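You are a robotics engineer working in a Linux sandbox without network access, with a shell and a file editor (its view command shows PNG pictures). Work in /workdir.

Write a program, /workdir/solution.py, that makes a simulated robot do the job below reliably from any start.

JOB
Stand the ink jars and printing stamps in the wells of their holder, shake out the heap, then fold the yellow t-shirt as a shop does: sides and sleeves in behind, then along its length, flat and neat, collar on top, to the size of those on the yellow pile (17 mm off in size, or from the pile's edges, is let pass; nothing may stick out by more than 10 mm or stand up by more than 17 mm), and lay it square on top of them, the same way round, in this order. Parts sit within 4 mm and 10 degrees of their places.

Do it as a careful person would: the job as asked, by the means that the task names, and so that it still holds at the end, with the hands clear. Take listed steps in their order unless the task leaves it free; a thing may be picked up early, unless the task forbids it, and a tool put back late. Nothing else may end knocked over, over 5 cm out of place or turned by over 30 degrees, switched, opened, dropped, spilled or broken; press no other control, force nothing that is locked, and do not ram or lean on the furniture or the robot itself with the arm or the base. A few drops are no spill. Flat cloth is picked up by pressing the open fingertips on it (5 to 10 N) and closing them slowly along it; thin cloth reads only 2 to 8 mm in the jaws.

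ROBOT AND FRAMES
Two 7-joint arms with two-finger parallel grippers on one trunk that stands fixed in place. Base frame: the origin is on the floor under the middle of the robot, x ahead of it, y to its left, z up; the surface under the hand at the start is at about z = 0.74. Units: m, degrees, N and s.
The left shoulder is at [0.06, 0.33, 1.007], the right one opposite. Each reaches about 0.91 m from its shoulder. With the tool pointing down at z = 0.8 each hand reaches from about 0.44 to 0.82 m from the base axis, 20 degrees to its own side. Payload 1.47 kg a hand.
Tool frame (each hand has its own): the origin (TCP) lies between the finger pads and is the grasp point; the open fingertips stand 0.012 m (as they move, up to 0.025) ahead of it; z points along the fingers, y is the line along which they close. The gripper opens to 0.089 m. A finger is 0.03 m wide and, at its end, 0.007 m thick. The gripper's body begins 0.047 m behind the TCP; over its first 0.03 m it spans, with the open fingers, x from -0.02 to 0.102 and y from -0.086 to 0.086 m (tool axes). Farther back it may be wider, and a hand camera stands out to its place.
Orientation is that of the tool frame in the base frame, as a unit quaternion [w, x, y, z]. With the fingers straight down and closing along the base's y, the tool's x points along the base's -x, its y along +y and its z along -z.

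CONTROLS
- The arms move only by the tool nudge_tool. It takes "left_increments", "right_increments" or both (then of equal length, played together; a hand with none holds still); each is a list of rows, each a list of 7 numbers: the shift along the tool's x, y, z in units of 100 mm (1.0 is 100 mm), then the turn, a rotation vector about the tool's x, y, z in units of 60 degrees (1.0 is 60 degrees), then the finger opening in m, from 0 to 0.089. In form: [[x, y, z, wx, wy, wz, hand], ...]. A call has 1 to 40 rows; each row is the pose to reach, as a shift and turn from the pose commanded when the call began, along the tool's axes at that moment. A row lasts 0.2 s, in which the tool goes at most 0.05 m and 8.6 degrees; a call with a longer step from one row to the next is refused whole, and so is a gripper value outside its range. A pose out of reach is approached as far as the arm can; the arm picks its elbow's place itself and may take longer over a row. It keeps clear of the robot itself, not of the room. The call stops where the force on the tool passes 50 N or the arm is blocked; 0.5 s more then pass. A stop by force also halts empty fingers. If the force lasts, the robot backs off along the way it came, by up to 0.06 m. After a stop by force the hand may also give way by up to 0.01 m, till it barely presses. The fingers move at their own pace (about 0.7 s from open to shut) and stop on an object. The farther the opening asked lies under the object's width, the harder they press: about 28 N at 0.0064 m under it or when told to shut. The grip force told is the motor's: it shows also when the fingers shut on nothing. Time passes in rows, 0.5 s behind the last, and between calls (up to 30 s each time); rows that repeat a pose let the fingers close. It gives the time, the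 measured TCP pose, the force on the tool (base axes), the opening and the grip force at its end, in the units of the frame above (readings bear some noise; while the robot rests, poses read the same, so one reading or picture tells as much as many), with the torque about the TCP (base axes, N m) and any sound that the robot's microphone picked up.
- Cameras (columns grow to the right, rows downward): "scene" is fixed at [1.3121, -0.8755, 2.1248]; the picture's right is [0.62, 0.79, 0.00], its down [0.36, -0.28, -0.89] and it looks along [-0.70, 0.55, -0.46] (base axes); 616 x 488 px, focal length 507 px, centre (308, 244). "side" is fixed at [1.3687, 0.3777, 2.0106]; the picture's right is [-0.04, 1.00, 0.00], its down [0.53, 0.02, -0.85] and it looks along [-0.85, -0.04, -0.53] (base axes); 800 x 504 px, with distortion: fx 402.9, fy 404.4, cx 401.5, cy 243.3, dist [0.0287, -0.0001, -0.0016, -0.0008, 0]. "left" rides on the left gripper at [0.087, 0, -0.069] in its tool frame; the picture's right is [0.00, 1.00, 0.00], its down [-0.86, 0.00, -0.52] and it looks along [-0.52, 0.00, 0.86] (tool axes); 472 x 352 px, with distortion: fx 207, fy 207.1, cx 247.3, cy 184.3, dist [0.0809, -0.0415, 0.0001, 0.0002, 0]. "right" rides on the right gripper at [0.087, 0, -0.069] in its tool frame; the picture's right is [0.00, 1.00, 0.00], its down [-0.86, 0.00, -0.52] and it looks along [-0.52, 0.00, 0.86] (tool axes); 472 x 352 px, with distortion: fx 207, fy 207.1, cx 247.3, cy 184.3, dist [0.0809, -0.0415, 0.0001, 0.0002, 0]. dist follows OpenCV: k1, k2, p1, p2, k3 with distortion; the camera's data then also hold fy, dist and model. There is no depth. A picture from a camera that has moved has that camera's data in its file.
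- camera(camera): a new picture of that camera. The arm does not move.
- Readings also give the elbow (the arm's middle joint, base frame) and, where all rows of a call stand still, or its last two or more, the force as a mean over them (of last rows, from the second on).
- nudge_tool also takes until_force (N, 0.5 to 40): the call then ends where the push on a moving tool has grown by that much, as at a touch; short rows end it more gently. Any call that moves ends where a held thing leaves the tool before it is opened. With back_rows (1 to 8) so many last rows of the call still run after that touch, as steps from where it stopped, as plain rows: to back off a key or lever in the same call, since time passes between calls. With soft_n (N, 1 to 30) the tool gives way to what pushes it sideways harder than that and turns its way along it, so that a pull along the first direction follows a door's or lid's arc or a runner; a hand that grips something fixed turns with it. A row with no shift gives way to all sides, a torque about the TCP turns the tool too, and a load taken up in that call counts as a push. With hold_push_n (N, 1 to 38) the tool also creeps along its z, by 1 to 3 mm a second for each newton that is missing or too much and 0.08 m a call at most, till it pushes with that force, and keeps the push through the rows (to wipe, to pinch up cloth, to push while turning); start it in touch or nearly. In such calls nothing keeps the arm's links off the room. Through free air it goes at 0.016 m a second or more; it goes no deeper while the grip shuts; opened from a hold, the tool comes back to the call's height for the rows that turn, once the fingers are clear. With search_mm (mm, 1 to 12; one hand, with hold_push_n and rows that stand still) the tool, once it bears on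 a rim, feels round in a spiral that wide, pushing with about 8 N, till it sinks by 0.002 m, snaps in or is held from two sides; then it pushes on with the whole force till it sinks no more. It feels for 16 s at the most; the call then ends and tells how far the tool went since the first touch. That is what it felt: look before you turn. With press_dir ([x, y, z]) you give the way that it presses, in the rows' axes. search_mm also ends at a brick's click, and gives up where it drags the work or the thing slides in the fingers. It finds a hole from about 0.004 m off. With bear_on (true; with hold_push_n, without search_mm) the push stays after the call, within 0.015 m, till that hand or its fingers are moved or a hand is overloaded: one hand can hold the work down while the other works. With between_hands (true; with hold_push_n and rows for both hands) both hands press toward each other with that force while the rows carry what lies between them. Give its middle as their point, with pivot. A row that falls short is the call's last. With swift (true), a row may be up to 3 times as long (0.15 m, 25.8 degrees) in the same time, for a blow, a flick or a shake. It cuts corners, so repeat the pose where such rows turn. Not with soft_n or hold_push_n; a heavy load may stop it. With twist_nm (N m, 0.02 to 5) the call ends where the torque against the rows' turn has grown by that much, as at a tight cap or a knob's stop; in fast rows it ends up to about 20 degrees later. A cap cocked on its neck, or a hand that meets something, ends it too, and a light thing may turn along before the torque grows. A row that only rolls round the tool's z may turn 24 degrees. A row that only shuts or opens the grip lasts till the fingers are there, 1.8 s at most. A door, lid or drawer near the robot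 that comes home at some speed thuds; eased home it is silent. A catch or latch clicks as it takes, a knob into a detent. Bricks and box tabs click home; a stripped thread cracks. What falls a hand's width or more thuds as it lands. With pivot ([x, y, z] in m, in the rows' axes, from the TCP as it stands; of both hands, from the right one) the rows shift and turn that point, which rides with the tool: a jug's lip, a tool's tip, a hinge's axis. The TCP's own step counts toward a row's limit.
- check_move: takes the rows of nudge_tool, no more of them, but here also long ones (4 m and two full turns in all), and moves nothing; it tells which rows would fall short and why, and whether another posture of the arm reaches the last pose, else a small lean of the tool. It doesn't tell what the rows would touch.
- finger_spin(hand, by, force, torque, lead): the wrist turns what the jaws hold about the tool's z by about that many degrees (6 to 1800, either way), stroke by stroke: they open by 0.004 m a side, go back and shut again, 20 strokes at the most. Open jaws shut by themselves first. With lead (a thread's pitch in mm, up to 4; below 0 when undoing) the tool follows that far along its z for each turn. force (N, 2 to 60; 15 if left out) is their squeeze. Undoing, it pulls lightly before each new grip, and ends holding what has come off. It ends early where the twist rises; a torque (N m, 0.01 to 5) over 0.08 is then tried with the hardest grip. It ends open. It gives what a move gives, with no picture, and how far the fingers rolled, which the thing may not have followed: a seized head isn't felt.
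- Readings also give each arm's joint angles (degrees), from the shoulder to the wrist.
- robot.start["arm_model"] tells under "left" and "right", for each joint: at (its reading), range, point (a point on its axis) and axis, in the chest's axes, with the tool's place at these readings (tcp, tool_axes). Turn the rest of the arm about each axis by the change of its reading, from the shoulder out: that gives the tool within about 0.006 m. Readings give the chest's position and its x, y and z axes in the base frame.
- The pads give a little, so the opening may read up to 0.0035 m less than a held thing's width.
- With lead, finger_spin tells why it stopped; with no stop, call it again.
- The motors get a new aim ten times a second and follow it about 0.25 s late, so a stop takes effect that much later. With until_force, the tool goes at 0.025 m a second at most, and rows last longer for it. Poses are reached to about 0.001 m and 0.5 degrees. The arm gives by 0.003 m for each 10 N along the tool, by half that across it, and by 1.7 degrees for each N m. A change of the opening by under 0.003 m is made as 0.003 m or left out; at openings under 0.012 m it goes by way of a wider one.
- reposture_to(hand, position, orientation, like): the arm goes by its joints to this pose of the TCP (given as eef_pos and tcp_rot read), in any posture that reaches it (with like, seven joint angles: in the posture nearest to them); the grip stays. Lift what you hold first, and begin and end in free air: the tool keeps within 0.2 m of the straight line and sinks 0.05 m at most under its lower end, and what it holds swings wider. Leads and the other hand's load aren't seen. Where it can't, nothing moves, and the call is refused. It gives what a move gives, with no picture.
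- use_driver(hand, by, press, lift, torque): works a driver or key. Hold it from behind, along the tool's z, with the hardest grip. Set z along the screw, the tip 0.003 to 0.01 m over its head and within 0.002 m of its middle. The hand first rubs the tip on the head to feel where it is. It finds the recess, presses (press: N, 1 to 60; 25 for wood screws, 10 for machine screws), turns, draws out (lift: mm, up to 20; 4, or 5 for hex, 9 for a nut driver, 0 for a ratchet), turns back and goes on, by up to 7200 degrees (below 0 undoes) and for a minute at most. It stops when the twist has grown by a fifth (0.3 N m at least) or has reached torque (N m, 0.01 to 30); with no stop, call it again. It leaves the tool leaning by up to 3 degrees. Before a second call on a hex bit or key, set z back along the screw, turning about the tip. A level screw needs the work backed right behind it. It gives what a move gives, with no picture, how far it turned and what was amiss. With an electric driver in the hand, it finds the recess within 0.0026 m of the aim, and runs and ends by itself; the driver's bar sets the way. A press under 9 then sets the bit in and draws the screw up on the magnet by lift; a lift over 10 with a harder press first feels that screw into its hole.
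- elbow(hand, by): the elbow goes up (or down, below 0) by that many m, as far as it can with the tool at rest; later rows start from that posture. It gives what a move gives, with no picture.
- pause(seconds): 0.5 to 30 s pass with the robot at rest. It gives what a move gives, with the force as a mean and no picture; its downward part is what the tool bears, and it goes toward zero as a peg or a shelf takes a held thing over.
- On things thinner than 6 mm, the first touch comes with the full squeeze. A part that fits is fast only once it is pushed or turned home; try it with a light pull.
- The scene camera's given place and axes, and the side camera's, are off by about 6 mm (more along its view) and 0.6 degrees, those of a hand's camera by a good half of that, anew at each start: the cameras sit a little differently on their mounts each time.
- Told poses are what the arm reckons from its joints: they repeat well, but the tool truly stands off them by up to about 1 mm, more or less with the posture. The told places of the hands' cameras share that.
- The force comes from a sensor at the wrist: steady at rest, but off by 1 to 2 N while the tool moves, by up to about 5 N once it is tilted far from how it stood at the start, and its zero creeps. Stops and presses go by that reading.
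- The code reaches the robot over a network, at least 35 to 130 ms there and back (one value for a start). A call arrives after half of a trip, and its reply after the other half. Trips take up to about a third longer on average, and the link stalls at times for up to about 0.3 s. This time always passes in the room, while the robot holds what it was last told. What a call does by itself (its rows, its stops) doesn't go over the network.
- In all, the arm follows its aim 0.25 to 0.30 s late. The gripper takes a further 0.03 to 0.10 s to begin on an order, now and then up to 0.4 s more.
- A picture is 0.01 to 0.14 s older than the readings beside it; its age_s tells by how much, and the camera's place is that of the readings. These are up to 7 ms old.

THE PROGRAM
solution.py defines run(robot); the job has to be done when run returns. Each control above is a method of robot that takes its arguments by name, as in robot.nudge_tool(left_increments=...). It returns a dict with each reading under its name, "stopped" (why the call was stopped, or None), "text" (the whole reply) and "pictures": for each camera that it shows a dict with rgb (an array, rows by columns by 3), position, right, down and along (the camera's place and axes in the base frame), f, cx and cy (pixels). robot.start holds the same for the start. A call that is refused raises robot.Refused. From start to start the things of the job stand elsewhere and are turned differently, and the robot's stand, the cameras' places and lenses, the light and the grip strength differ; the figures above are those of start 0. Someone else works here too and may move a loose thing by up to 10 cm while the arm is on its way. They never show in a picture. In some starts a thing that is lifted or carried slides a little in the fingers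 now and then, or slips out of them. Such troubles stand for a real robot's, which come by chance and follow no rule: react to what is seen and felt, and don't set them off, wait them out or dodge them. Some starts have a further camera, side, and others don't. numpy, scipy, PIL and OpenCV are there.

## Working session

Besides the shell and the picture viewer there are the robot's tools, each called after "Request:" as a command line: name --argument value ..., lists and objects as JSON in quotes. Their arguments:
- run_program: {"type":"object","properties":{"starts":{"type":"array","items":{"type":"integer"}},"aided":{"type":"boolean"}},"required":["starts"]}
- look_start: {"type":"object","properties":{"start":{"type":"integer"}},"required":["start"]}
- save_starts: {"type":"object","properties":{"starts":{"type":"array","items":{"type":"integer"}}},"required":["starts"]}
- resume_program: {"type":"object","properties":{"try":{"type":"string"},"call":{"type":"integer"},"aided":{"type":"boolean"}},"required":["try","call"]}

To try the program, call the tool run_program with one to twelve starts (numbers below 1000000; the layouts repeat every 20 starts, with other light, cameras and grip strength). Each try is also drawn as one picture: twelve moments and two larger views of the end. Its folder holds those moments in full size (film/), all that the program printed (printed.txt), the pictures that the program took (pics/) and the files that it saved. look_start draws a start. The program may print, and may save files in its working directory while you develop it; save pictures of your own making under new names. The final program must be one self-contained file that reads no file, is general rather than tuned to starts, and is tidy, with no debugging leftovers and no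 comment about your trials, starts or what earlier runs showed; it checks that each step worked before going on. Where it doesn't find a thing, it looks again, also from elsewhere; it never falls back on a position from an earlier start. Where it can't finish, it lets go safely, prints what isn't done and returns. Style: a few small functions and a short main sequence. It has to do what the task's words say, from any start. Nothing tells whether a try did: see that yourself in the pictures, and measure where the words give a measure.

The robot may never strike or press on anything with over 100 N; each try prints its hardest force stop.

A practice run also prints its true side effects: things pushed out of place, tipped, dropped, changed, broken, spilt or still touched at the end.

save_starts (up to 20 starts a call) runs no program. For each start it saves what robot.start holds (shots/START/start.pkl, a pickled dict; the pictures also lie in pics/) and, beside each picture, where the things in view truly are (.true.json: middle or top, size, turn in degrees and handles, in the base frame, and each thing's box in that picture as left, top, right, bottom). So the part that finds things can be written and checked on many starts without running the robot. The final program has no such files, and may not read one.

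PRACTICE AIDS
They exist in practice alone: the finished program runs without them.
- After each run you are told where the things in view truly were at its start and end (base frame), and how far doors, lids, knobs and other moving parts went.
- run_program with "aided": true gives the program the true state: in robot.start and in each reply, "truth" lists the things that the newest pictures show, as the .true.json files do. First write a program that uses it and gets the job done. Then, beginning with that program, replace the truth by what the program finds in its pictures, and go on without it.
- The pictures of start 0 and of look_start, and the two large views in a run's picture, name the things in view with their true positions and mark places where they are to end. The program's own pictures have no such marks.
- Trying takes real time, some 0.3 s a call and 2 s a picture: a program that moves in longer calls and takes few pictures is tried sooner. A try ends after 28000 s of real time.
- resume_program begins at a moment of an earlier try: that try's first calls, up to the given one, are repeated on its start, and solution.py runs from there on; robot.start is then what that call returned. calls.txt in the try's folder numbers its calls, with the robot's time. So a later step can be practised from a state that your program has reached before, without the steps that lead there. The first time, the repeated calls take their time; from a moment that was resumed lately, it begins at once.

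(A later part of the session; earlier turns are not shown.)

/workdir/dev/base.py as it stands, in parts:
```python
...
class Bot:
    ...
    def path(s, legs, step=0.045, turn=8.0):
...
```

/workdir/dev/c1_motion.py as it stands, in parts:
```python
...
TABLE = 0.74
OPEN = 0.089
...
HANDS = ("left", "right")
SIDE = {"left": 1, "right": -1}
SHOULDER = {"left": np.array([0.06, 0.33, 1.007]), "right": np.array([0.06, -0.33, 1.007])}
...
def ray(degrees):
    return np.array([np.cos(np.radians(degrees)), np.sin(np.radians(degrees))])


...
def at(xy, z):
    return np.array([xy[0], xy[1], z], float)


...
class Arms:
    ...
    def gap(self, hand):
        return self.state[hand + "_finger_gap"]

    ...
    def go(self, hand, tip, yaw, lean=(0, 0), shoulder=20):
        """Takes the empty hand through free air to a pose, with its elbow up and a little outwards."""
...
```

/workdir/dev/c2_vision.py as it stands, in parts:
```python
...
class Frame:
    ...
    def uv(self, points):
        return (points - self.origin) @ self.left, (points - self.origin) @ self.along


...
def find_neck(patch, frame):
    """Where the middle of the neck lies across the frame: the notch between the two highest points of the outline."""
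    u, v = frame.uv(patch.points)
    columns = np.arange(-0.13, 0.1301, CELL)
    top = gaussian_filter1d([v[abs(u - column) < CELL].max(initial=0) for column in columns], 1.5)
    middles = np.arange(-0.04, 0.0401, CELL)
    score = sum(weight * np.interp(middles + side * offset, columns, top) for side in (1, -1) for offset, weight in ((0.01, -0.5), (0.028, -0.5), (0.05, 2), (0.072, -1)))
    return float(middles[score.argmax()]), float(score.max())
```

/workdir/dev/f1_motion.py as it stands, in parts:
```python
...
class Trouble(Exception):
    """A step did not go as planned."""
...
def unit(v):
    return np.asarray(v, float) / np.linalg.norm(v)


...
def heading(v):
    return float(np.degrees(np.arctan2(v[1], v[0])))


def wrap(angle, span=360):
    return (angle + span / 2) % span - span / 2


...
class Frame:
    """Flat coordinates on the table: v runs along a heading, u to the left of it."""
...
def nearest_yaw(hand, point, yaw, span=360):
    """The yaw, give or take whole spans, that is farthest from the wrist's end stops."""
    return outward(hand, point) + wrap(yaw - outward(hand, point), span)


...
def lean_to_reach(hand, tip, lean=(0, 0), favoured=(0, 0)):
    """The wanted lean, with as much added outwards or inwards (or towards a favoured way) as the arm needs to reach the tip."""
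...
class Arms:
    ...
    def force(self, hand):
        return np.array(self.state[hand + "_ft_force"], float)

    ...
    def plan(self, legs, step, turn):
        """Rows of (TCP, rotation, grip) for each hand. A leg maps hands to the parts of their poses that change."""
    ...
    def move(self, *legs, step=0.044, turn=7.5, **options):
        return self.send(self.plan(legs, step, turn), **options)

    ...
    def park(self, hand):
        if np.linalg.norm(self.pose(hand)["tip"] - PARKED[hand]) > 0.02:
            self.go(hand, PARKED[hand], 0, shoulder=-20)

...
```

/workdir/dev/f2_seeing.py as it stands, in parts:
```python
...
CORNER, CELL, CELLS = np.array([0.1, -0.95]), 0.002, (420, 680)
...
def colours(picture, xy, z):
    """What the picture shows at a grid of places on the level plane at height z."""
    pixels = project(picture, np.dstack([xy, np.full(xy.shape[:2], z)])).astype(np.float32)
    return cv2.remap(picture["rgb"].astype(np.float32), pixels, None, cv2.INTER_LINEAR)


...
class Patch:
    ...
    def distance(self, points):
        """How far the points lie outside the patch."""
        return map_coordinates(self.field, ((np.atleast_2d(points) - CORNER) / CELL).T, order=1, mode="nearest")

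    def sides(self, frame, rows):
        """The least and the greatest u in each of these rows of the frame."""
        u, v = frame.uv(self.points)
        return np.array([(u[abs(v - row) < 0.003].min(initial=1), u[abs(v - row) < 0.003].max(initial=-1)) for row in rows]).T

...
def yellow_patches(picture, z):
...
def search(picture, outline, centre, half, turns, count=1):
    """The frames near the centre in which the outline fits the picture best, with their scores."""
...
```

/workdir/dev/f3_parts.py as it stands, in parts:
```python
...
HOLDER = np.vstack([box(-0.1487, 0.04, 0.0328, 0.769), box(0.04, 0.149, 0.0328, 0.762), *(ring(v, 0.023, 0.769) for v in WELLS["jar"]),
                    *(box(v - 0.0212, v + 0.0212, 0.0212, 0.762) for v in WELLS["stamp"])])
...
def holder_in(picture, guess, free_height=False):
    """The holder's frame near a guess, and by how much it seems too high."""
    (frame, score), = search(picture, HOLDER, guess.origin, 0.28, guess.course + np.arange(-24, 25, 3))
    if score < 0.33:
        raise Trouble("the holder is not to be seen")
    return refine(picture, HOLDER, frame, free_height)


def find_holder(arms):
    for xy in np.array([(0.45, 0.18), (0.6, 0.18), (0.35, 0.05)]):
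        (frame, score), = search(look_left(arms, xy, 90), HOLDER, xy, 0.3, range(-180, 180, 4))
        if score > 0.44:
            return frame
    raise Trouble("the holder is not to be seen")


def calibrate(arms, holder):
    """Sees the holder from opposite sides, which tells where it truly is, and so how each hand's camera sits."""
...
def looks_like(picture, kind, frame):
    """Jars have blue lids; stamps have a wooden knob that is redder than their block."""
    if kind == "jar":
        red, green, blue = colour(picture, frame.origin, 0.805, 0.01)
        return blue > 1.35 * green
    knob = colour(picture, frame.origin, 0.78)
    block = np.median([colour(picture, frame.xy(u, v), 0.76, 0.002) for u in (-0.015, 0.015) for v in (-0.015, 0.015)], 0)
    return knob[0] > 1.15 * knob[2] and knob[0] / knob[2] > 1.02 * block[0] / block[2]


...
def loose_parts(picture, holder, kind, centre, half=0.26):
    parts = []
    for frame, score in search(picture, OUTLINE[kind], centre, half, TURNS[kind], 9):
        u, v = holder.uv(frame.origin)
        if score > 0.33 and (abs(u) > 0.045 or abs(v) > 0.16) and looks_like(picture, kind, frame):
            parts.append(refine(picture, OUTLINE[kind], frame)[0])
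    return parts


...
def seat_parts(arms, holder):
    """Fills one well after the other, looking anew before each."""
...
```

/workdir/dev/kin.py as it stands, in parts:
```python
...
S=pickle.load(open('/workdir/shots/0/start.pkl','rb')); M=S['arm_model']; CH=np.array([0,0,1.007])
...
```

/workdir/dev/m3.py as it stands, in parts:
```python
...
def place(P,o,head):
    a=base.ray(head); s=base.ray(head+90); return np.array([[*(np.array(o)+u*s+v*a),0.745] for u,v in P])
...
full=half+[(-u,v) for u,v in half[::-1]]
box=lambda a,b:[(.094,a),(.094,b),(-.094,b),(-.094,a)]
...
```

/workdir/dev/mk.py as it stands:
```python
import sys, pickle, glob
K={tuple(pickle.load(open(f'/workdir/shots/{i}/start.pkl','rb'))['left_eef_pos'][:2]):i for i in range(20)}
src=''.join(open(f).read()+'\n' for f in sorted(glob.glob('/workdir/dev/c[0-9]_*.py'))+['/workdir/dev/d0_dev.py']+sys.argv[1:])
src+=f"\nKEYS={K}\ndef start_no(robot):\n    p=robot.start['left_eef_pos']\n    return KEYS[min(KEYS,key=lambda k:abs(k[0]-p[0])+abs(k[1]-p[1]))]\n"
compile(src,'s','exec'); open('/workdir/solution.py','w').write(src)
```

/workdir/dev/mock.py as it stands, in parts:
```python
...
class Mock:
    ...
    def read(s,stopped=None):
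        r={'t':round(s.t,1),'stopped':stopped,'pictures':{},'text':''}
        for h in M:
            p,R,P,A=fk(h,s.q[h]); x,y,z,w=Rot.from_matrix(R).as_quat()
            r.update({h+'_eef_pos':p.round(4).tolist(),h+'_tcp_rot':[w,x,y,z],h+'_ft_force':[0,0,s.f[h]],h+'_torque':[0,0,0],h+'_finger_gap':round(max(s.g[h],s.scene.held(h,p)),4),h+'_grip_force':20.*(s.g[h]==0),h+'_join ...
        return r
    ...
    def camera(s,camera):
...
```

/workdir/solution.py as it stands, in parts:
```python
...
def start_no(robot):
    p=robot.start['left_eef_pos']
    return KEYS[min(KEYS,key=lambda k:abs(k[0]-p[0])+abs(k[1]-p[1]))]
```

View /workdir/v/a.png

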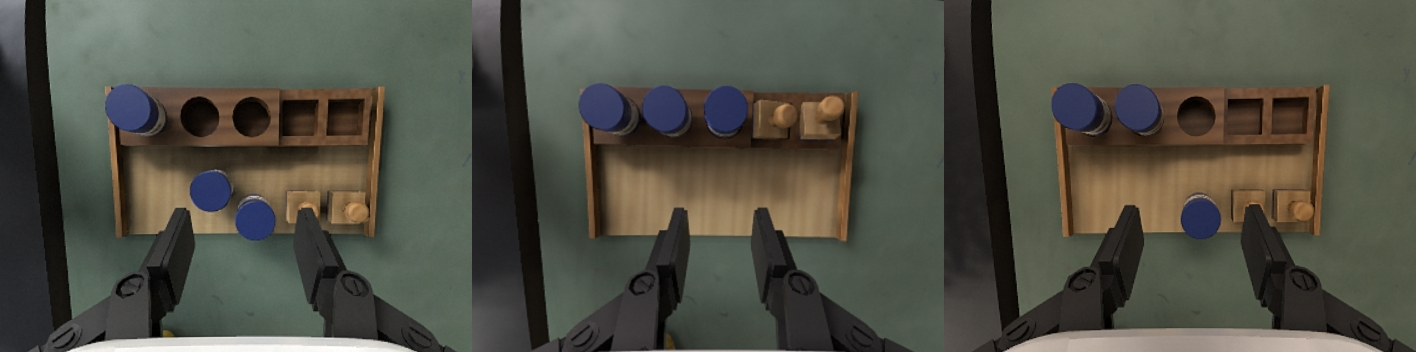

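```bash
cd /workdir/dev; python - <<'E'
s=open('f3_parts.py').read()
s=s.replace('''    (frame, score), = search(picture, HOLDER, guess.origin, 0.28, guess.course + np.arange(-24, 25, 3))
    if score < 0.33:''','''    fits = search(picture, HOLDER, guess.origin, 0.28, guess.course + np.arange(-24, 25, 3), 4)
    frame, score = max(fits, key=lambda fit: fit[1] - np.linalg.norm(fit[0].origin - guess.origin))
    if score < 0.22:''')
s=s.replace('''return knob[0] > 1.15 * knob[2] and knob[0] / knob[2] > 1.02 * block[0] / block[2]''','''return knob[0] > 1.4 * knob[2] and knob[1] > 0.9 * block[1] and knob[0] / knob[2] > block[0] / block[2]''')
s=s.replace("if score > 0.33 and (abs","if score > 0.345 and (abs")
open('f3_parts.py','w').write(s)
E
cat > f4_cloth.py <<'E'

# ---------------------------------------------------------------- handling cloth

LEFTWARD = np.array([-0.5, 1])


def look(arms, xy, height):
    """A picture from above, by the right hand's camera."""
    arms.move(arms.rise(0.88), dict(right=dict(grip=OPEN)))
    arms.park("left")
    arms.go("right", at(np.subtract(xy, [0.04, 0]), height), 0, (25, 0), shoulder=-20)
    return arms.picture("right")


def see_yellow(arms, xy, height, z=TABLE + 0.005):
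    """A picture and the yellow patch in it that is nearest to a place. Looks again from elsewhere if there is none."""
    for shift in ([0, 0], [0, 0.15], [0, -0.15]):
        picture = look(arms, np.add(xy, shift), height)
        patches = [patch for patch in yellow_patches(picture, z) if np.linalg.norm(patch.centre - xy) < 0.28]
        if patches:
            return picture, min(patches, key=lambda patch: np.linalg.norm(patch.centre - xy))
    raise Trouble("the yellow cloth is not to be seen")


def share_out(grips):
    """Gives each of two grips (place, direction) to the hand on its side."""
    return dict(zip(HANDS, sorted(grips, key=lambda grip: -grip[0] @ LEFTWARD)))


def across(frame):
    """The direction from the right hand to the left when they stand side by side in the frame."""
    return frame.left * np.sign(frame.left @ LEFTWARD)


def turn_to(frame, left, right):
    return wrap(heading(across(frame)) - heading(left - right))


def pinch(arms, grips, span, meet=0.0, turn=0.0, base=TABLE, poses=None):
    """Presses the open fingertips on the cloth and closes them slowly along it.

    grips: hand -> (place of one fingertip, direction to the other); they meet that share of the span from the first.
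    turn: by how much the hands are going to turn afterwards."""
    poses = poses or {hand: dict(yaw=nearest_yaw(hand, place, heading(out) + 90 + turn / 2, 180) - turn / 2) for hand, (place, out) in grips.items()}

    def over(z):
        return {hand: dict(tip=at(place + out * span / 2, z), grip=span) for hand, (place, out) in grips.items()}

    for hand in reversed(grips):
        arms.go(hand, over(0.88)[hand]["tip"], **poses[hand])
    arms.move(over(base + 0.04))
    rest = {hand: arms.force(hand)[2] for hand in grips}
    arms.move(over(base + 0.002), step=0.012)
    for _ in range(8):
        missing = {hand: 7 - arms.force(hand)[2] + rest[hand] for hand in grips}
        if max(map(abs, missing.values())) < 2:
            break
        arms.move({hand: dict(tip=arms.pose(hand)["tip"] - [0, 0, 0.00045 * missing[hand]]) for hand in grips})
    tips = {hand: arms.pose(hand)["tip"] for hand in grips}

    def closed(gap, grip):
        return {hand: dict(tip=tips[hand] + at(out * (span - gap) * (meet - 0.5), 0), grip=grip) for hand, (place, out) in grips.items()}

    arms.move({**closed(0.013, 0.013), "rows": int((span - 0.013) / 0.006)}, closed(0.005, 0), {})
    check_hold(arms)


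def check_hold(arms):
    if min(arms.gap(hand) for hand in HANDS) < 0.001:
        raise Trouble("a hand holds no cloth")


def let_go(arms, ways, sweep):
    """Opens, and brushes the pinched edges flat. ways: hand -> the direction in which its edge is to fall."""
    tips = {hand: arms.pose(hand)["tip"] for hand in ways}

    def leg(shift, lift):
        return {hand: dict(tip=tips[hand] + at(way * shift, lift), grip=0.03) for hand, way in ways.items()}

    arms.move({**leg(0.011, 0), "rows": 2}, {**leg(0.011 + sweep, 0.001), "step": 0.015}, leg(0.012 + sweep, 0.05))


def apart(arms):
    return float(np.linalg.norm(arms.pose("left")["tip"] - arms.pose("right")["tip"]))


def pair(frame, v, z, width):
    """The leg that sets the hands side by side in the frame, leaning apart when they are close."""
    splay = np.clip((0.26 - width) * 120, 0, 14) * across(frame)
    return {hand: dict(tip=at(frame.xy(0, v) + SIDE[hand] * across(frame) * width / 2, z), lean=-SIDE[hand] * splay) for hand in HANDS}


def lift(arms, frame, v, z, width):
    """Takes both hands up to their places in the frame, turning them about their middle."""
    poses = {hand: arms.pose(hand) for hand in HANDS}
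    left, right = (poses[hand]["tip"] for hand in HANDS)
    start, goal, turn = (left + right) / 2 + [0, 0, 0.07], at(frame.xy(0, v), z), turn_to(frame, left, right)
    legs = []
    for share in np.linspace(0, 1, 7):
        middle = start + share * (goal - start)
        leg = pair(Frame(middle[:2], frame.course - (1 - share) * turn), 0, middle[2], apart(arms) + share * (width - apart(arms)))
        legs.append({hand: dict(leg[hand], yaw=poses[hand]["yaw"] + share * turn) for hand in HANDS})
    arms.move(*legs)
    check_hold(arms)


def lay(arms, frame, hang, width):
    """The cloth hangs that far from both hands: draws it out flat, until they are at the frame's origin."""
    arms.move(pair(frame, hang - 0.01, TABLE + hang + 0.02, width), {"rows": 3}, pair(frame, hang - 0.025, TABLE + hang - 0.025, width),
              pair(frame, 0.045, TABLE + 0.035, width), pair(frame, 0, TABLE + 0.009, width - 0.002), step=0.036)
    check_hold(arms)


def draw_taut(arms, frame, v, z, widest):
    arms.move(pair(frame, v, z, widest), step=0.006, until_force=TAUT)
    return apart(arms) - 0.003
E
cat > f5_shirt.py <<'E'

# ---------------------------------------------------------------- spreading and folding the shirt
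# The shirt's frame has its origin in the middle of the hem and runs towards the collar.

HEM, LENGTH = 0.313, 0.425
WIDTH, DEPTH = 0.186, 0.225
WORK = np.array([0.46, -0.2])
BENCH = Frame((0.665, -0.095), 190)
TAUT, SLEEVES, OVER, HEM_BITE = 2.2, 0.425, 0.018, 0.03


def find_hem(patch):
    """Fits the hem and the body's two sides to the outline: the shirt's frame, or None if they are not to be seen."""
    columns, rows = np.linspace(-0.45, 0.45, 16), np.linspace(0.02, 0.19, 10)

    def misfit(guess):
        frame, width = Frame(guess[:2], np.degrees(guess[2])), guess[3]
        outline = np.vstack([frame.xy(columns * width, 0 * columns), frame.xy(0 * rows + width / 2, rows), frame.xy(0 * rows - width / 2, rows)])
        beyond = frame.xy(1.3 * columns * width, 0 * columns - 0.025)
        return np.concatenate([patch.distance(outline), np.minimum(patch.distance(beyond) - 0.015, 0), [0.5 * (width - HEM)]])

    hull = cv2.approxPolyDP(cv2.convexHull(patch.rim), 0.012, True)[:, 0].astype(float)
    fits = []
    for a, b in zip(hull, np.roll(hull, 1, 0)):
        course = heading(b - a) + 90
        course += 180 * (ray(course) @ (patch.centre - a) < 0)
        if np.linalg.norm(b - a) > 0.1:
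            fits.append(least_squares(misfit, [*(a + b) / 2, np.radians(course), HEM], loss="soft_l1", f_scale=0.004, max_nfev=25).x)
    best = min(fits, key=lambda fit: np.abs(misfit(fit)).mean(), default=None)
    if best is not None and np.abs(misfit(best)).mean() < 0.004:
        return Frame(best[:2], np.degrees(best[2]) % 360)


def is_face_up(picture, frame):
    """The front has a print whose stem, a greyer line, runs up its middle."""
    u, v = np.meshgrid(np.arange(-0.026, 0.0261, CELL), np.arange(0.17, 0.25, CELL))
    red, green, blue = cv2.GaussianBlur(colours(picture, frame.xy(u, v), TABLE + 0.007), (0, 0), 0.8).transpose(2, 0, 1)
    yellowness = cv2.blur((red - blue) / (red + green + blue + 1), (1, 17))[8:-8]
    return (1 - yellowness[:, 5:-5] / np.minimum(yellowness[:, :-10], yellowness[:, 10:]).clip(0.05)).max() > 0.052


def find_neck(patch, frame):
    """Where the middle of the neck lies across the frame: the notch between the two highest points of the outline."""
    columns, middles = np.arange(-0.12, 0.1201, CELL), np.arange(-0.04, 0.0401, CELL)
    top = gaussian_filter1d(patch.ends(frame, columns)[1].clip(0), 1.5)
    weights = (0.01, -0.5), (0.028, -0.5), (0.05, 2), (0.072, -1)
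    return middles[sum(weight * np.interp(middles + side * offset, columns, top) for side in (1, -1) for offset, weight in weights).argmax()]


def shake_out(arms, patch):
    """Takes the two ends of the heap that lie farthest apart, shakes it and lays it out by them."""
    hull = cv2.convexHull(patch.rim)[:, 0].astype(float)
    distances = np.linalg.norm(hull[:, None] - hull[None], axis=2)
    ends = hull[list(np.unravel_index(distances.argmax(), distances.shape))]
    outs = [unit(end - patch.points[np.linalg.norm(patch.points - end, axis=1) < 0.04].mean(0)) for end in ends]
    pinch(arms, share_out([(end - out * 0.031, out) for end, out in zip(ends, outs)]), 0.04, meet=0.5)
    frame, hang = Frame((0.27, -0.2), 0), 0.33
    lift(arms, frame, 0.17, TABLE + hang + 0.05, max(apart(arms), 0.26))
    width = draw_taut(arms, frame, 0.17, TABLE + hang + 0.05, SLEEVES)
    arms.move(*(pair(frame, 0.17, TABLE + hang + z, width - 0.03) for z in (0.05, 0.13, 0.03, 0.13, 0.03)), step=0.12, swift=True)
    lay(arms, frame, hang, width)
    let_go(arms, {hand: SIDE[hand] * across(frame) for hand in HANDS}, 0.005)


def lay_by_hem(arms, frame, face_up):
    """Hangs the shirt by its hem and lays it down face up, with the collar to the robot or to the left."""
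    grips = share_out([(frame.xy(side * (HEM / 2 - 0.023), HEM_BITE), -frame.along) for side in (1, -1)])
    goal = Frame((0.68, -0.2), 176) if face_up == (frame.left @ LEFTWARD < 0) else Frame((0.37, -0.37), 55)
    pinch(arms, grips, 0.027, turn=turn_to(goal, grips["left"][0], grips["right"][0]))
    width, hang = apart(arms), LENGTH - HEM_BITE - 0.005
    lift(arms, goal, hang / 2, TABLE + hang + 0.05, width)
    lay(arms, goal, hang, width)
    let_go(arms, {hand: -goal.along for hand in HANDS}, 0.02)


def spread(arms, shaken):
    """Gets the shirt to lie flat and face up: its patch and frame."""
    for _ in range(7):
        picture, patch = see_yellow(arms, WORK, 1.23)
        frame = find_hem(patch) if shaken else None
        face_up = frame and is_face_up(picture, frame)
        if face_up and 40 < frame.course < 200 and patch.ends(frame, [-0.07, 0, 0.07])[1].min() > LENGTH - 0.05:
            return patch, frame
        try:
            if frame:
                lay_by_hem(arms, frame, face_up)
            else:
                shake_out(arms, see_yellow(arms, patch.centre, 1.1)[1])
                shaken = True
        except Trouble:
            put_down(arms)
    raise Trouble("the shirt does not lie flat")


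def put_down(arms):
    """Lowers whatever cloth the hands hold and lets it go."""
    holding = [hand for hand in HANDS if arms.grip[hand] == 0 and arms.gap(hand) > 0.001]
    arms.move({hand: dict(tip=at(arms.pose(hand)["tip"], TABLE + 0.05)) for hand in holding if arms.pose(hand)["tip"][2] > TABLE + 0.05})
    arms.move({hand: dict(grip=0.04) for hand in HANDS}, {"rows": 2}, arms.rise(0.88))


def fold_first_side(arms, patch, frame):
    """Lifts the shirt by the fold line of one side and lays it face down on the bench, with that side on top."""
    line, neck = -WIDTH / 2, find_neck(patch, frame)
    shoulder = patch.ends(frame, [neck + line])[1, 0] - 0.02
    grips = share_out([(frame.xy(middle + line + 0.016, v), -frame.left) for middle, v in ((0, 0.02), (neck, shoulder))])
    laid, hang = Frame(BENCH.xy(WIDTH / 2 - 0.012, (0.02 + shoulder) / 2), BENCH.course - 90), 0.33
    pinch(arms, grips, 0.032, meet=0.3, turn=turn_to(laid, grips["left"][0], grips["right"][0]))
    lift(arms, laid, hang / 2, TABLE + hang + 0.05, apart(arms) - 0.012)
    lay(arms, laid, hang, draw_taut(arms, laid, hang / 2, TABLE + hang + 0.05, apart(arms) + 0.012))
    let_go(arms, {hand: -laid.along for hand in HANDS}, 0)


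def align(patch, frame, share):
    """Sets the frame by the hem and by a line at that share of the width, counted from the right side."""
    for _ in range(2):
        v = frame.uv(patch.points)[1]
        rows = np.arange(v.min() + 0.03, v.max() - 0.06, 0.01)
        slope, offset = theilslopes([1 - share, share] @ patch.sides(frame, rows), rows, method="joint")[:2]
        frame = Frame(frame.xy(offset - (share - 0.5) * (WIDTH + 0.002), 0), frame.course + np.degrees(np.arctan(slope)))
    return Frame(frame.xy(0, np.median(patch.ends(frame, np.arange(-0.06, 0.06, 0.01))[0]) + 0.001), frame.course)


def fold_second_side(arms, patch, frame):
    """Takes the hem's corner and the sleeve's end of the right side up over their fold line."""
    u, v = frame.uv(patch.points)
    cuff = np.where(v > 0.2, -0.9 * u - 0.44 * v, -1)
    end = (cuff > cuff.max() - 0.015) & (u < u.min() + 0.06)
    rows = 0.022, (v[end].min() + v[end].max()) / 2 + 0.01 if end.any() else v[u.argmin()]
    columns = patch.sides(frame, rows)[0] + [0.032, 0.038]
    grips = share_out([(place, -frame.left) for place in frame.xy(columns, np.array(rows))])
    pinch(arms, grips, 0.027)
    tips = {hand: arms.pose(hand)["tip"] for hand in HANDS}
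    travels = {hand: OVER - WIDTH - 2 * frame.uv(grips[hand][0])[0] for hand in HANDS}
    arms.move(*({hand: dict(tip=tips[hand] + at(frame.left * travel * share, 0.008 * share + travel * rise)) for hand, travel in travels.items()}
                for share, rise in ((0.08, 0.2), (0.3, 0.42), (0.5, 0.47), (0.75, 0.28), (0.93, 0.08), (1, 0))), step=0.028)
    check_hold(arms)
    let_go(arms, {hand: frame.left for hand in HANDS}, 0.02)


def fold_sides(arms, patch, frame):
    """Folds both sides in behind: the patch and frame of the strip that this makes."""
    fold_first_side(arms, patch, frame)
    patch = see_yellow(arms, BENCH.xy(-0.03, 0.21), 1.17)[1]
    frame = align(patch, BENCH, 1)
    fold_second_side(arms, patch, frame)
    patch = see_yellow(arms, BENCH.xy(0, 0.23), 1.14, TABLE + 0.008)[1]
    return patch, align(patch, frame, 0.5)
E
cat > f6_pile.py <<'E'

# ---------------------------------------------------------------- the pile
# Only the right hand reaches the pile where it stands, and the shirt needs two: the pile is slid near, and back afterwards.
# Its frame has its origin in its middle and runs towards the collar.

PILE_TOP = 0.782
BITE, SPAN, TOUCH, LOW, HEM_AT, SWEEP = 0.04, 0.034, 0.215, 0.2, 0.18, 0.03


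def see_pile(arms, xy, course=None):
    """The pile's frame. Without a course that is about right, the notch of the neck tells which way it lies."""
    for _ in range(2):
        patch = see_yellow(arms, xy, 1.04, PILE_TOP - 0.008)[1]
        if np.linalg.norm(patch.centre - xy) < 0.05:
            break
        xy = patch.centre
    centre, size, angle = cv2.minAreaRect(patch.rim)
    if course is not None:
        return Frame(centre, course + wrap(angle - course, 90))
    return Frame(centre, wrap(angle + 90 * np.argmax([patch.distance(centre + ray(angle + 90 * k) * size[k % 2] / 2) for k in range(4)])))


def pushed(start, way, length, turn):
    """The frames through which the pile goes along a circle that starts off that many degrees left of its course."""
    frames = [start]
    for _ in range(10):
        frames.append(Frame(frames[-1].origin + ray(frames[-1].course + way + turn / 20) * length / 10, frames[-1].course + turn / 10))
    return frames


def push_pile(arms, frames):
    """Pushes the pile through these frames, with both open fingers low on its side."""
    way = 90 * round(wrap(heading(frames[1].origin - frames[0].origin) - frames[0].course) / 90)
    half = (WIDTH if way % 180 else DEPTH) / 2 + 0.015
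    aside = np.clip((frames[0].course - frames[-1].course) / 1400, -0.03, 0.03)
    yaw = nearest_yaw("right", frames[0].origin, frames[0].course + way + 180)

    def behind(frame, gap=0.0, z=0.0035):
        push = Frame(frame.origin, frame.course + way)
        tip = at(push.xy(aside, -half - gap), TABLE + z)
        return dict(tip=tip, yaw=yaw + frame.course - frames[0].course, lean=lean_to_reach("right", tip, 4 * push.along, -push.along))

    arms.go("right", **behind(frames[0], 0.02, 0.14))
    arms.move(dict(right=behind(frames[0], 0.02, 0.02)), dict(right=behind(frames[0], 0.02), step=0.008))
    arms.move(*(dict(right=behind(frame)) for frame in frames), step=0.02)
    arms.move(dict(right=behind(frames[-1], 0.02)), dict(right=behind(frames[-1], 0.02, 0.14)))


def way_in(pile, strip):
    """The pushes, to its left and then back along itself, that bring the pile beside the strip and within both hands' reach."""
    outline = box(-DEPTH / 2, DEPTH / 2, WIDTH / 2, 0)[::5]

    def cost(plan):
        (length, turn, back), first = plan, pushed(pile, 90, *plan[:2])[-1]
        end = Frame(first.xy(0, -back), first.course)
        reach = np.linalg.norm(end.xy(np.full(2, 0.07), np.array([0.12, -0.18])) - SHOULDER["left"][:2], axis=1).max()
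        room = min(strip.distance(frame.xy(outline[:, 1], outline[:, 0])).min() for frame in (first, end))
        return 10 * max(reach - 0.76, 0) + 30 * max(0.04 - room, 0) + 10 * max(0.42 - end.origin[0], 0) + length + back + 0.3 * (back > 0) + abs(turn) / 400

    return min(((length, turn, back) for length in np.arange(0.14, 0.48, 0.015) for turn in range(-20, 66, 5) if abs(turn) < 190 * length
                for back in np.arange(0, 0.25, 0.04)), key=cost)


def fetch_pile(arms, pile, strip):
    """Slides the pile beside the strip: its new frame, and the frames of each push."""
    length, turn, back = way_in(pile, strip)
    trail = []
    for push in [(90, length, turn), (180, back, 0)][:1 + (back > 0)]:
        trail.append(pushed(pile, *push))
        push_pile(arms, trail[-1])
        pile = see_pile(arms, trail[-1][-1].origin, trail[-1][-1].course)
    return pile, trail


def return_pile(arms, pile, trail):
    for frames in reversed(trail):
        shift, turn = pile.origin - frames[-1].origin, pile.course - frames[-1].course
        push_pile(arms, [Frame(frame.origin + shift * share, frame.course + turn * share) for frame, share in zip(frames[::-1], np.linspace(1, 0, 11))])
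        pile = see_pile(arms, frames[0].origin, frames[0].course)
    return pile


def take_shoulders(arms, patch, frame):
    """Pinches the strip by both shoulders. Tells how far the pinches are from the collar's end and from the hem."""
    columns = np.array([-1, 1]) * (WIDTH / 2 - 0.023)
    row = patch.ends(frame, columns)[1].mean() - BITE
    pose = dict(yaw=heading(-across(frame)))
    pinch(arms, share_out([(frame.xy(column, row), frame.along) for column in columns]), SPAN,
          poses={hand: dict(pose, lean=-SIDE[hand] * 10 * across(frame)) for hand in HANDS})
    return patch.ends(frame, np.arange(-0.07, 0.07, 0.005))[1].max() - 0.002 - row, row


def lay_on_pile(arms, pile, above, below):
    """The strip hangs by its shoulders: draws its lower half out on the pile, and folds the upper half forwards over it."""
    frame, width, end = Frame(pile.xy(0, -DEPTH / 2), pile.course), apart(arms), DEPTH - above
    lying = (below ** 2 - LOW ** 2) / (2 * (below + LOW))
    trailing = lying * (1 + np.arcsinh((below - lying) / lying))

    def leg(v, z):
        return pair(frame, v, PILE_TOP + z, width)

    lift(arms, frame, TOUCH, PILE_TOP + below + 0.035, width)
    arms.move({**leg(TOUCH + 0.01, below + 0.02), "rows": 5}, leg(TOUCH - 0.02, below - 0.012), leg(HEM_AT - trailing, LOW), {}, leg(0, end + 0.005),
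              *(leg(end * v, 0.018 + end * z) for v, z in ((0.3, 0.8), (0.62, 0.52), (0.87, 0.2), (1, 0))), step=0.025)
    check_hold(arms)
    let_go(arms, {hand: frame.along for hand in HANDS}, SWEEP)
E
cat > d0_dev.py <<'E'

import pickle, time, traceback, sys
def log(*a):
    with open("log.txt", "a") as f: print(*a, file=f)
class Spy:
    def __init__(s, robot):
        s.r, s.start, s.Refused, s.k, s.n, s.truth, s.all, s.t0 = robot, robot.start, robot.Refused, 0, 0, None, None, time.time()
        global SPY; SPY = s
    def __getattr__(s, name):
        def call(**kw):
            t = time.time(); r = getattr(s.r, name)(**kw); s.k += 1
            if name == "camera":
                s.all = r.get("truth"); s.truth = None
                for x in r.get("truth") or []:
                    if x["name"] == "yellow t-shirt": s.truth = x
                return r
            hs = [h for h in HANDS if h + "_increments" in kw or kw.get("hand") == h]; s.t = r.get("t")
            log(f"  [{s.k} {time.time()-t:.0f}s t={r.get('t')} {(r.get('stopped') or '')[:70]}]", " ".join(f"{h[0].upper()}{np.round(r[h+'_eef_pos'],4).tolist()} g{r[h+'_finger_gap']} F{r[h+'_ft_force']} T{r[h+'_torque']} q{np.round(r[h+'_joint angles']).astype(int).tolist()}".replace(", ", ",") for h in hs))
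            return r
        return call
def snap(p, name):
    SPY.n += 1; q = dict(p, call=SPY.k, all=SPY.all)
    if SPY.truth: q["truth"] = SPY.truth
    log("SNAP", SPY.n, name, "call", SPY.k, SPY.truth and SPY.truth["top_z"], "t", getattr(SPY, "t", 0), "real", round(time.time() - SPY.t0))
    pickle.dump(q, open(f"shot_{SPY.n:03d}_{name}.pkl", "wb")); return p
LAST = ["start"]
def show(x):
    if isinstance(x, Frame): return "F(%.4f,%.4f,%.1f)" % (*x.origin, x.course)
    if isinstance(x, (tuple, list)): return "(" + ",".join(map(show, x[:3])) + ")"
    if isinstance(x, (float, np.ndarray)): return str(np.round(x, 4))
    return "patch" if isinstance(x, Patch) else str(x)
def trace(name, label=None):
    f = globals()[name]
    def g(*a, **k):
        try: r = f(*a, **k)
        except Trouble as e: log("TROUBLE", name, SPY.k, e); LAST[0] = "bad" + (label or ""); raise
        if r is not None or not label: log(name, show(r))
        if label: LAST[0] = label
        return r
    globals()[name] = g
for n_ in ("find_hem", "is_face_up", "draw_taut", "way_in", "see_pile", "take_shoulders", "align", "lower_into", "calibrate"): trace(n_)
for n_, l_ in dict(shake_out="A", lay_by_hem="B", fold_first_side="F", fold_second_side="S", lay_on_pile="P", push_pile="push", seat="part").items(): trace(n_, l_)
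_picture = Arms.picture
def picture_(arms, hand):
    p = _picture(arms, hand)
    return snap(p, ("raw" if hand == "left" else "") + LAST[0])
Arms.picture = picture_
def stereo(arms, xy, name, height=1.0):
    xy = np.asarray(xy)
    arms.move(arms.rise(0.88), dict(right=dict(grip=OPEN))); arms.park("left")
    arms.go("right", at(xy + [-0.03, 0.04], height), 0, (25, 0), shoulder=-20)
    a = _picture(arms, "right")
    arms.move(dict(right=dict(tip=at(xy + [-0.03, -0.04], height))))
    b = _picture(arms, "right")
    snap(dict(b, mate=a), name); return b
def fixed(name):
    try: snap(SPY.camera(camera="side")["pictures"]["side"], "raw" + name)
    except SPY.Refused: pass
def run(robot):
    arms = Arms(Spy(robot))
    try: body(arms, start_no(robot))
    except Exception as e:
        log(traceback.format_exc()); print("EXC", repr(e)[:150])
E
sed -i 's/c\[0-9\]_/f[0-9]_/' mk.py
cat > e9.py <<'E'

# BITE, SPAN, TOUCH, LOW, HEM_AT, SWEEP, OVER
VARS = {2: (.04, .034, .215, .2, .18, .03, .018), 4: (.034, .028, .215, .2, .18, .03, .018), 7: (.045, .04, .215, .16, .18, .045, .018), 8: (.034, .028, .215, .24, .18, .0, .018),
        9: (.04, .034, .2, .2, .165, .03, .024), 10: (.03, .034, .23, .2, .18, .03, .012), 12: (.04, .034, .215, .16, .17, .015, .018), 15: (.03, .034, .2, .24, .17, .045, .024),
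        0: (.04, .034, .215, .2, .18, .03, .018), 1: (.034, .028, .2, .2, .17, .03, .018), 16: (.03, .034, .215, .18, .17, .03, .018), 17: (.045, .04, .215, .22, .18, .03, .018)}
def pat(arms, pile):
    arms.go("right", at(pile.xy(0, -0.09), 0.88), pile.course)
    for u, v in ((0, -0.09), (0, -0.05)):
        arms.move(dict(right=dict(tip=at(pile.xy(u, v), 0.84), grip=OPEN)), dict(right=dict(tip=at(pile.xy(u, v), PILE_TOP + 0.009)), step=0.015), {"rows": 2})
        log("pat", arms.force("right")); arms.move(dict(right=dict(tip=at(pile.xy(u, v), 0.84))))
def body(arms, n):
    global BITE, SPAN, TOUCH, LOW, HEM_AT, SWEEP, OVER
    BITE, SPAN, TOUCH, LOW, HEM_AT, SWEEP, OVER = VARS.get(n, VARS[2])
    arms.park("right")
    try:
        holder = calibrate(arms, find_holder(arms)); log("shift", {h: (1000 * v).round(1).tolist() for h, v in arms.camera_shift.items()})
        seat_parts(arms, holder)
    except Trouble as e: log("PARTS FAILED", e)
    LAST[0] = "heap"
    patch, frame = fold_sides(arms, *spread(arms, False))
    LAST[0] = "pile0"
    pile, trail = fetch_pile(arms, see_pile(arms, np.array([0.55, -0.66])), patch)
    lay_on_pile(arms, pile, *take_shoulders(arms, patch, frame))
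    stereo(arms, pile.origin, "P1", 1.04)
    pat(arms, pile)
    stereo(arms, pile.origin, "P2", 1.04)
    pile = return_pile(arms, pile, trail)
E
python mk.py e9.py; cat m3.py
```

```text
import sys,os; sys.path[:0]=['/workdir/dev','/workdir']
from mock import *
import solution as S
os.makedirs('/tmp/m',exist_ok=True); os.chdir('/tmp/m')
def place(P,o,head):
    a=base.ray(head); s=base.ray(head+90); return np.array([[*(np.array(o)+u*s+v*a),0.745] for u,v in P])
half=[(.155,0),(.155,.26),(.20,.245),(.245,.337),(.16,.385),(.05,.42)]
full=half+[(-u,v) for u,v in half[::-1]]
box=lambda a,b:[(.094,a),(.094,b),(-.094,b),(-.094,a)]
Ash=[(.155,0),(.155,.245),(.25,.26),(.25,.3),(-.25,.3),(-.25,.26),(-.155,.245),(-.155,0)]
class Sc:
    def held(s,h,p): return .004
    def show(s):
        f=sys._getframe()
        while f.f_code.co_name!='body': f=f.f_back
        v=f.f_locals; st=v.get('stage','heap'); near=v.get('near',True)
        pile={'name':'folded','centre':[(.46,.65)[n%2],(-.63,-.74)[n//2%2],.771],'yaw':(-56,-118)[n//4%2]}
        if st=='heap': P,o,hd=[(0,0),(.09,.11),(0,.24),(-.1,.1)],(.385,-.255),121
        elif st=='A' or st=='A2' and near: P,o,hd=Ash,(.53,-.2),180
        elif st=='A2': P,o,hd=Ash,(.46,-.22),0
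        elif st=='B': P,o,hd=(full,(.70,-.21),174) if near else (full,(.25,-.145),-10)
        else:
            o,hd=v['frame'].origin,v['frame'].course; sd=v['side']
            P={'F':[(np.clip(u*sd,-.094,1)*sd,w) for u,w in full],'S':[(np.clip(u,-.094,.094),w) for u,w in full],'L':box(.19,.42)}[st]
        return [(place(P,o,hd),(150,115,25))],[pile]
for n in map(int,sys.argv[1:]):
    print('start',n); open('log.txt','w'); m=Mock(n,Sc()); S.run(m); print(m.t)
```

```bash
cd /workdir/dev; python - <<'E'
s=open('f4_cloth.py').read()
s=s.replace('''        return {hand: dict(tip=at(place + out * span / 2, z), grip=span) for hand, (place, out) in grips.items()}''','''        return {hand: dict(tip=at(place + out * span / 2, z), lean=poses[hand].get("lean", (0, 0)), grip=span) for hand, (place, out) in grips.items()}''')
open('f4_cloth.py','w').write(s)
E
cat > m5.py <<'E'
import sys,os; sys.path[:0]=['/workdir/dev','/workdir']
from mock import *
import solution as S
os.makedirs('/tmp/m',exist_ok=True); os.chdir('/tmp/m')
def place(P,o,head,z=0.745):
    a=base.ray(head); s=base.ray(head+90); return np.array([[*(np.array(o)+u*s+v*a),z] for u,v in P])
half=[(.155,0),(.155,.26),(.20,.245),(.245,.337),(.16,.385),(.05,.425),(.02,.41)]
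full=half+[(-u,v) for u,v in half[::-1]]
Ash=[(.155,0),(.155,.245),(.25,.26),(.25,.3),(-.25,.3),(-.25,.26),(-.155,.245),(-.155,0)]
PILE=[(.092,-.11),(.092,.095),(.05,.11),(0,.095),(-.05,.11),(-.092,.095),(-.092,-.11)]
PILES=[(.643,-.699,-16),(.593,-.759,-1),(.489,-.662,-22),(.657,-.641,-12),(.529,-.639,28),(.594,-.614,-31),(.449,-.675,-18),(.657,-.69,18),(.556,-.661,32),(.68,-.73,-10),(.45,-.6,14)]
class Sc:
    def __init__(s,k): s.k=k; s.st='heap'; s.pile=S.Frame(PILES[k][:2],PILES[k][2]); s.up=k%2==0
    def held(s,h,p): return .004
    def show(s):
        if S.LAST[0] in 'ABFSP': s.st=S.LAST[0]
        st=s.st; B=S.BENCH
        P,o,hd={'heap':([(0,0),(.09,.11),(0,.24),(-.1,.1)],(.385,-.255),121),'A':(Ash,(.56,-.2),180),'B':(full,(.705,-.2),176) if s.k%2==0 else (full,(.355,-.39),55),
          'F':([(min(u,.094),w) for u,w in full],B.origin,B.course),'S':([(np.clip(u,-.094,.094),w) for u,w in full],B.origin,B.course),'P':(PILE,s.pile.origin,s.pile.course)}[st]
        return [(place(P,o,hd),(150,115,25)),(place(PILE,s.pile.origin,s.pile.course,0.775),(150,115,25))],[]
S.calibrate=S.find_holder=S.seat_parts=lambda *a:None
S.is_face_up=lambda *a: sc.up or sc.st=='B'
_pp=S.push_pile
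def pp(arms,frames): _pp(arms,frames); sc.pile=frames[-1]; print('  push',S.show(frames[0]),S.show(frames[-1]))
S.push_pile=pp
for k in map(int,sys.argv[1:]):
    print('case',k); open('log.txt','w'); sc=Sc(k); m=Mock(2,sc); S.run(m); print('  time',round(m.t)); os.system('grep -A12 -e Trace log.txt | grep -v "^  \[" ; grep -e TROUBLE log.txt')
E
python mk.py e9.py; time python m5.py 0 1 2>&1 | cut -c1-200; grep -v '^  \[' /tmp/m/log.txt | cut -c1-100 | tr '\n' ';'
```

```text
/workdir/dev/m5.py:27: SyntaxWarning: invalid escape sequence '\['
  print('case',k); open('log.txt','w'); sc=Sc(k); m=Mock(2,sc); S.run(m); print('  time',round(m.t)); os.system('grep -A12 -e Trace log.txt | grep -v "^  \[" ; grep -e TROUBLE log.txt')
case 0
  MOCK 44 clearance 0.017 {'left': [0.29, -0.25, 0.9], 'right': [0.66, -0.19, 0.89]}
  MOCK 54 clearance 0.008 {'left': [0.38, -0.21, 0.82], 'right': [0.64, -0.09, 0.82]}
  MOCK 55 clearance -0.018 {'left': [0.38, -0.21, 0.9], 'right': [0.64, -0.09, 0.89]}
  push F(0.6422,-0.6986,-15.9) F(0.6640,-0.3372,9.1)
  push F(0.6631,-0.3372,9.0) F(0.4260,-0.3747,9.0)
  push F(0.4252,-0.3747,8.8) F(0.6631,-0.3372,9.0)
  push F(0.6619,-0.3373,9.0) F(0.6422,-0.6986,-15.9)
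  time 240
case 1
  MOCK 44 clearance 0.017 {'left': [0.3, -0.25, 0.9], 'right': [0.66, -0.19, 0.89]}
  MOCK 54 clearance 0.008 {'left': [0.38, -0.21, 0.82], 'right': [0.64, -0.09, 0.82]}
  MOCK 55 clearance -0.018 {'left': [0.38, -0.21, 0.9], 'right': [0.64, -0.09, 0.89]}
  push F(0.5919,-0.7589,-1.1) F(0.5019,-0.3942,28.9)
  push F(0.5013,-0.3945,29.1) F(0.5919,-0.7589,-1.1)
  time 212
shift {'left': [0.0, 0.0, 0.0], 'right': [0.0, 0.0, 0.0]};SNAP 1 heap call 5 None t 10.0 real 0;SNAP 2 heap call 8 None t 14.0 real 0;draw_taut 0.3749;SNAP 3 A call 22 None t 46.8 real 1;find_hem F(0.5630,-0.1999,180.0);SNAP 4 B call 34 None t 75.0 real 1;find_hem F(0.3534,-0.3920,55.0);draw_taut 0.3662;SNAP 5 F call 47 None t 105.2 real 1;align F(0.6660,-0.0969,190.0);SNAP 6 S call 58 None t 127.6 real 2;align F(0.6642,-0.0949,190.0);SNAP 7 pile0 call 61 None t 131.6 real 2;SNAP 8 pile0 call 64 None t 135.6 real 2;see_pile F(0.5919,-0.7589,-1.1);way_in (0.38,30,0.0);SNAP 9 push call 71 None t 150.8 real 2;see_pile F(0.5013,-0.3945,29.1);take_shoulders (0.0548,0.3677);SNAP 10 P1 call 85 None t 182.4 real 3;pat [0. 0. 0.];pat [0. 0. 0.];SNAP 11 P2 call 95 None t 196.4 real 3;SNAP 12 push call 102 None t 211.8 real 3;see_pile F(0.5912,-0.7588,-1.1);
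real	0m6.784s
user	0m6.734s
sys	0m0.287s
```

```bash
cd /workdir; grep -E '^  \[(4[0-9]|5[3-9]|6[0-3]) ' runs/009_start9/log.txt | sed -E 's/ g[0-9.]* F\[[^]]*\]//g' | cut -c1-170; grep -E '^  \[(4[0-4]|5[0-5]) ' /tmp/m/log.txt | sed -E 's/ g[0-9.]* F\[[^]]*\] T\[[^]]*\]//g' | cut -c1-170
```

```text
  [40 2s t=93.5 ] L[0.338,-0.064,0.801] q[26,20,29,125,-15,39,60] R[0.685,-0.117,0.801] q[19,48,0,74,0,58,25]
  [41 7s t=94.8 ] L[0.338,-0.062,0.768] q[28,24,26,125,-18,35,62] R[0.685,-0.115,0.767] q[19,51,0,74,0,55,25]
  [42 9s t=95.6 ] L[0.338,-0.062,0.767] q[28,24,26,125,-18,34,62] R[0.685,-0.115,0.767] q[19,51,0,74,0,55,25]
  [43 8s t=96.4 ] L[0.338,-0.062,0.767] q[28,24,26,125,-18,34,62] R[0.685,-0.115,0.767] q[19,51,0,74,0,54,25]
  [44 21s t=98.1 ] L[0.339,-0.067,0.768] q[28,24,26,125,-18,35,62] R[0.685,-0.118,0.767] q[18,51,0,75,0,54,24]
  [45 54s t=101.7 ] L[0.291,-0.083,1.142] q[26,1,35,87,-1,92,53] R[0.591,-0.124,1.142] q[21,23,1,58,0,98,29]
  [46 22s t=103.5 ] L[0.261,-0.079,1.145] q[27,-3,36,90,2,92,54] R[0.619,-0.129,1.146] q[20,23,0,59,0,92,28]
  [47 59s t=108.9 ] L[0.24,-0.242,0.775] q[47,43,31,95,-28,50,81] R[0.595,-0.293,0.774] q[6,29,-2,113,2,39,11]
  [48 15s t=110.5 ] L[0.238,-0.254,0.824] q[48,40,32,90,-25,56,80] R[0.593,-0.305,0.823] q[5,23,-3,112,2,45,10]
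  [49 2s t=112.3 ] L[0.239,-0.254,0.905] q[47,35,34,86,-21,66,77] R[0.593,-0.304,0.892] q[5,16,-3,109,1,55,10]
  [53 4s t=119.7 ] R[0.634,-0.063,0.882] q[24,36,1,80,-1,63,34]
  [54 2s t=121.9 ] L[0.386,0.054,0.895] q[34,-3,6,132,0,50,32]
  [55 3s t=124.5 ] L[0.386,0.052,0.8] q[34,9,6,138,-2,33,33] R[0.633,-0.063,0.801] q[24,42,1,84,0,54,34]
  [56 8s t=125.8 ] L[0.386,0.052,0.769] q[34,14,6,138,-3,28,34] R[0.634,-0.062,0.768] q[24,46,1,84,0,50,34]
  [57 7s t=126.6 ] L[0.385,0.052,0.769] q[34,13,6,138,-2,28,34] R[0.635,-0.062,0.767] q[24,46,1,84,-1,50,34]
  [58 7s t=127.5 ] L[0.386,0.052,0.769] q[34,14,6,138,-2,28,34] R[0.635,-0.062,0.767] q[24,46,1,84,-1,50,34]
  [59 16s t=128.9 ] L[0.385,0.042,0.769] q[35,14,6,137,-3,29,35] R[0.634,-0.072,0.767] q[24,45,1,86,0,49,33]
  [60 48s t=132.4 ] L[0.348,-0.191,0.773] q[52,38,11,97,-10,46,59] R[0.621,-0.153,0.773] q[17,37,0,99,0,45,26]
  [61 23s t=135.0 ] L[0.344,-0.222,0.822] q[54,38,12,88,-9,54,60] R[0.616,-0.184,0.821] q[15,30,0,101,1,49,23]
  [62 2s t=136.8 ] L[0.343,-0.222,0.905] q[54,33,12,83,-8,65,59] R[0.616,-0.183,0.892] q[15,24,0,98,0,58,23]
  [63 3s t=139.6 ] L[0.4,0.259,1.025] q[6,-26,5,132,2,74,10]
  [40 0s t=90.4 ] L[0.2672,-0.0799,1.145] q[38,-2,25,90,1,92,72] R[0.6204,-0.0193,1.1473] q[25,31,8,48,-4,89,21]
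  [41 0s t=91.2 changed by] L[0.2642,-0.0804,1.145] q[38,-2,25,90,1,92,73] R[0.6232,-0.0188,1.1473] q[25,31,8,48,-4,89,21]
  [42 0s t=96.4 ] L[0.2952,-0.2424,0.774] q[53,44,19,89,-17,50,88] R[0.6539,-0.1792,0.774] q[11,41,4,91,-4,48,7]
  [43 0s t=98.0 ] L[0.2973,-0.2543,0.8236] q[54,41,19,84,-15,57,86] R[0.656,-0.191,0.8237] q[10,36,4,91,-3,53,5]
  [44 0s t=99.2 ] L[0.2973,-0.2543,0.9047] q[54,36,20,79,-12,67,85] R[0.656,-0.191,0.892] q[10,31,4,87,-2,62,5]
  [50 0s t=112.4 ] L[0.3289,0.0564,0.8048] q[27,1,18,146,-1,32,56] R[0.6199,0.0379,0.8048] q[27,50,10,70,-8,60,28]
  [51 0s t=113.8 ] L[0.3289,0.0563,0.7668] q[28,8,17,147,-5,25,59] R[0.6199,0.0379,0.7668] q[28,54,8,70,-8,56,27]
  [52 0s t=115.2 ] L[0.3308,0.0455,0.767] q[29,9,17,145,-6,26,61] R[0.6218,0.027,0.767] q[27,53,8,72,-8,56,26]
  [53 0s t=118.6 ] L[0.3697,-0.1751,0.775] q[44,39,17,97,-14,46,78] R[0.6369,-0.0582,0.775] q[20,46,7,83,-6,52,19]
  [54 0s t=120.4 ] L[0.3753,-0.2066,0.8247] q[46,39,17,87,-13,56,77] R[0.6424,-0.0897,0.8247] q[17,40,7,84,-5,56,15]
  [55 0s t=121.6 ] L[0.3753,-0.2066,0.9046] q[46,34,18,82,-11,66,76] R[0.6424,-0.0897,0.892] q[18,35,7,80,-4,65,15]
```

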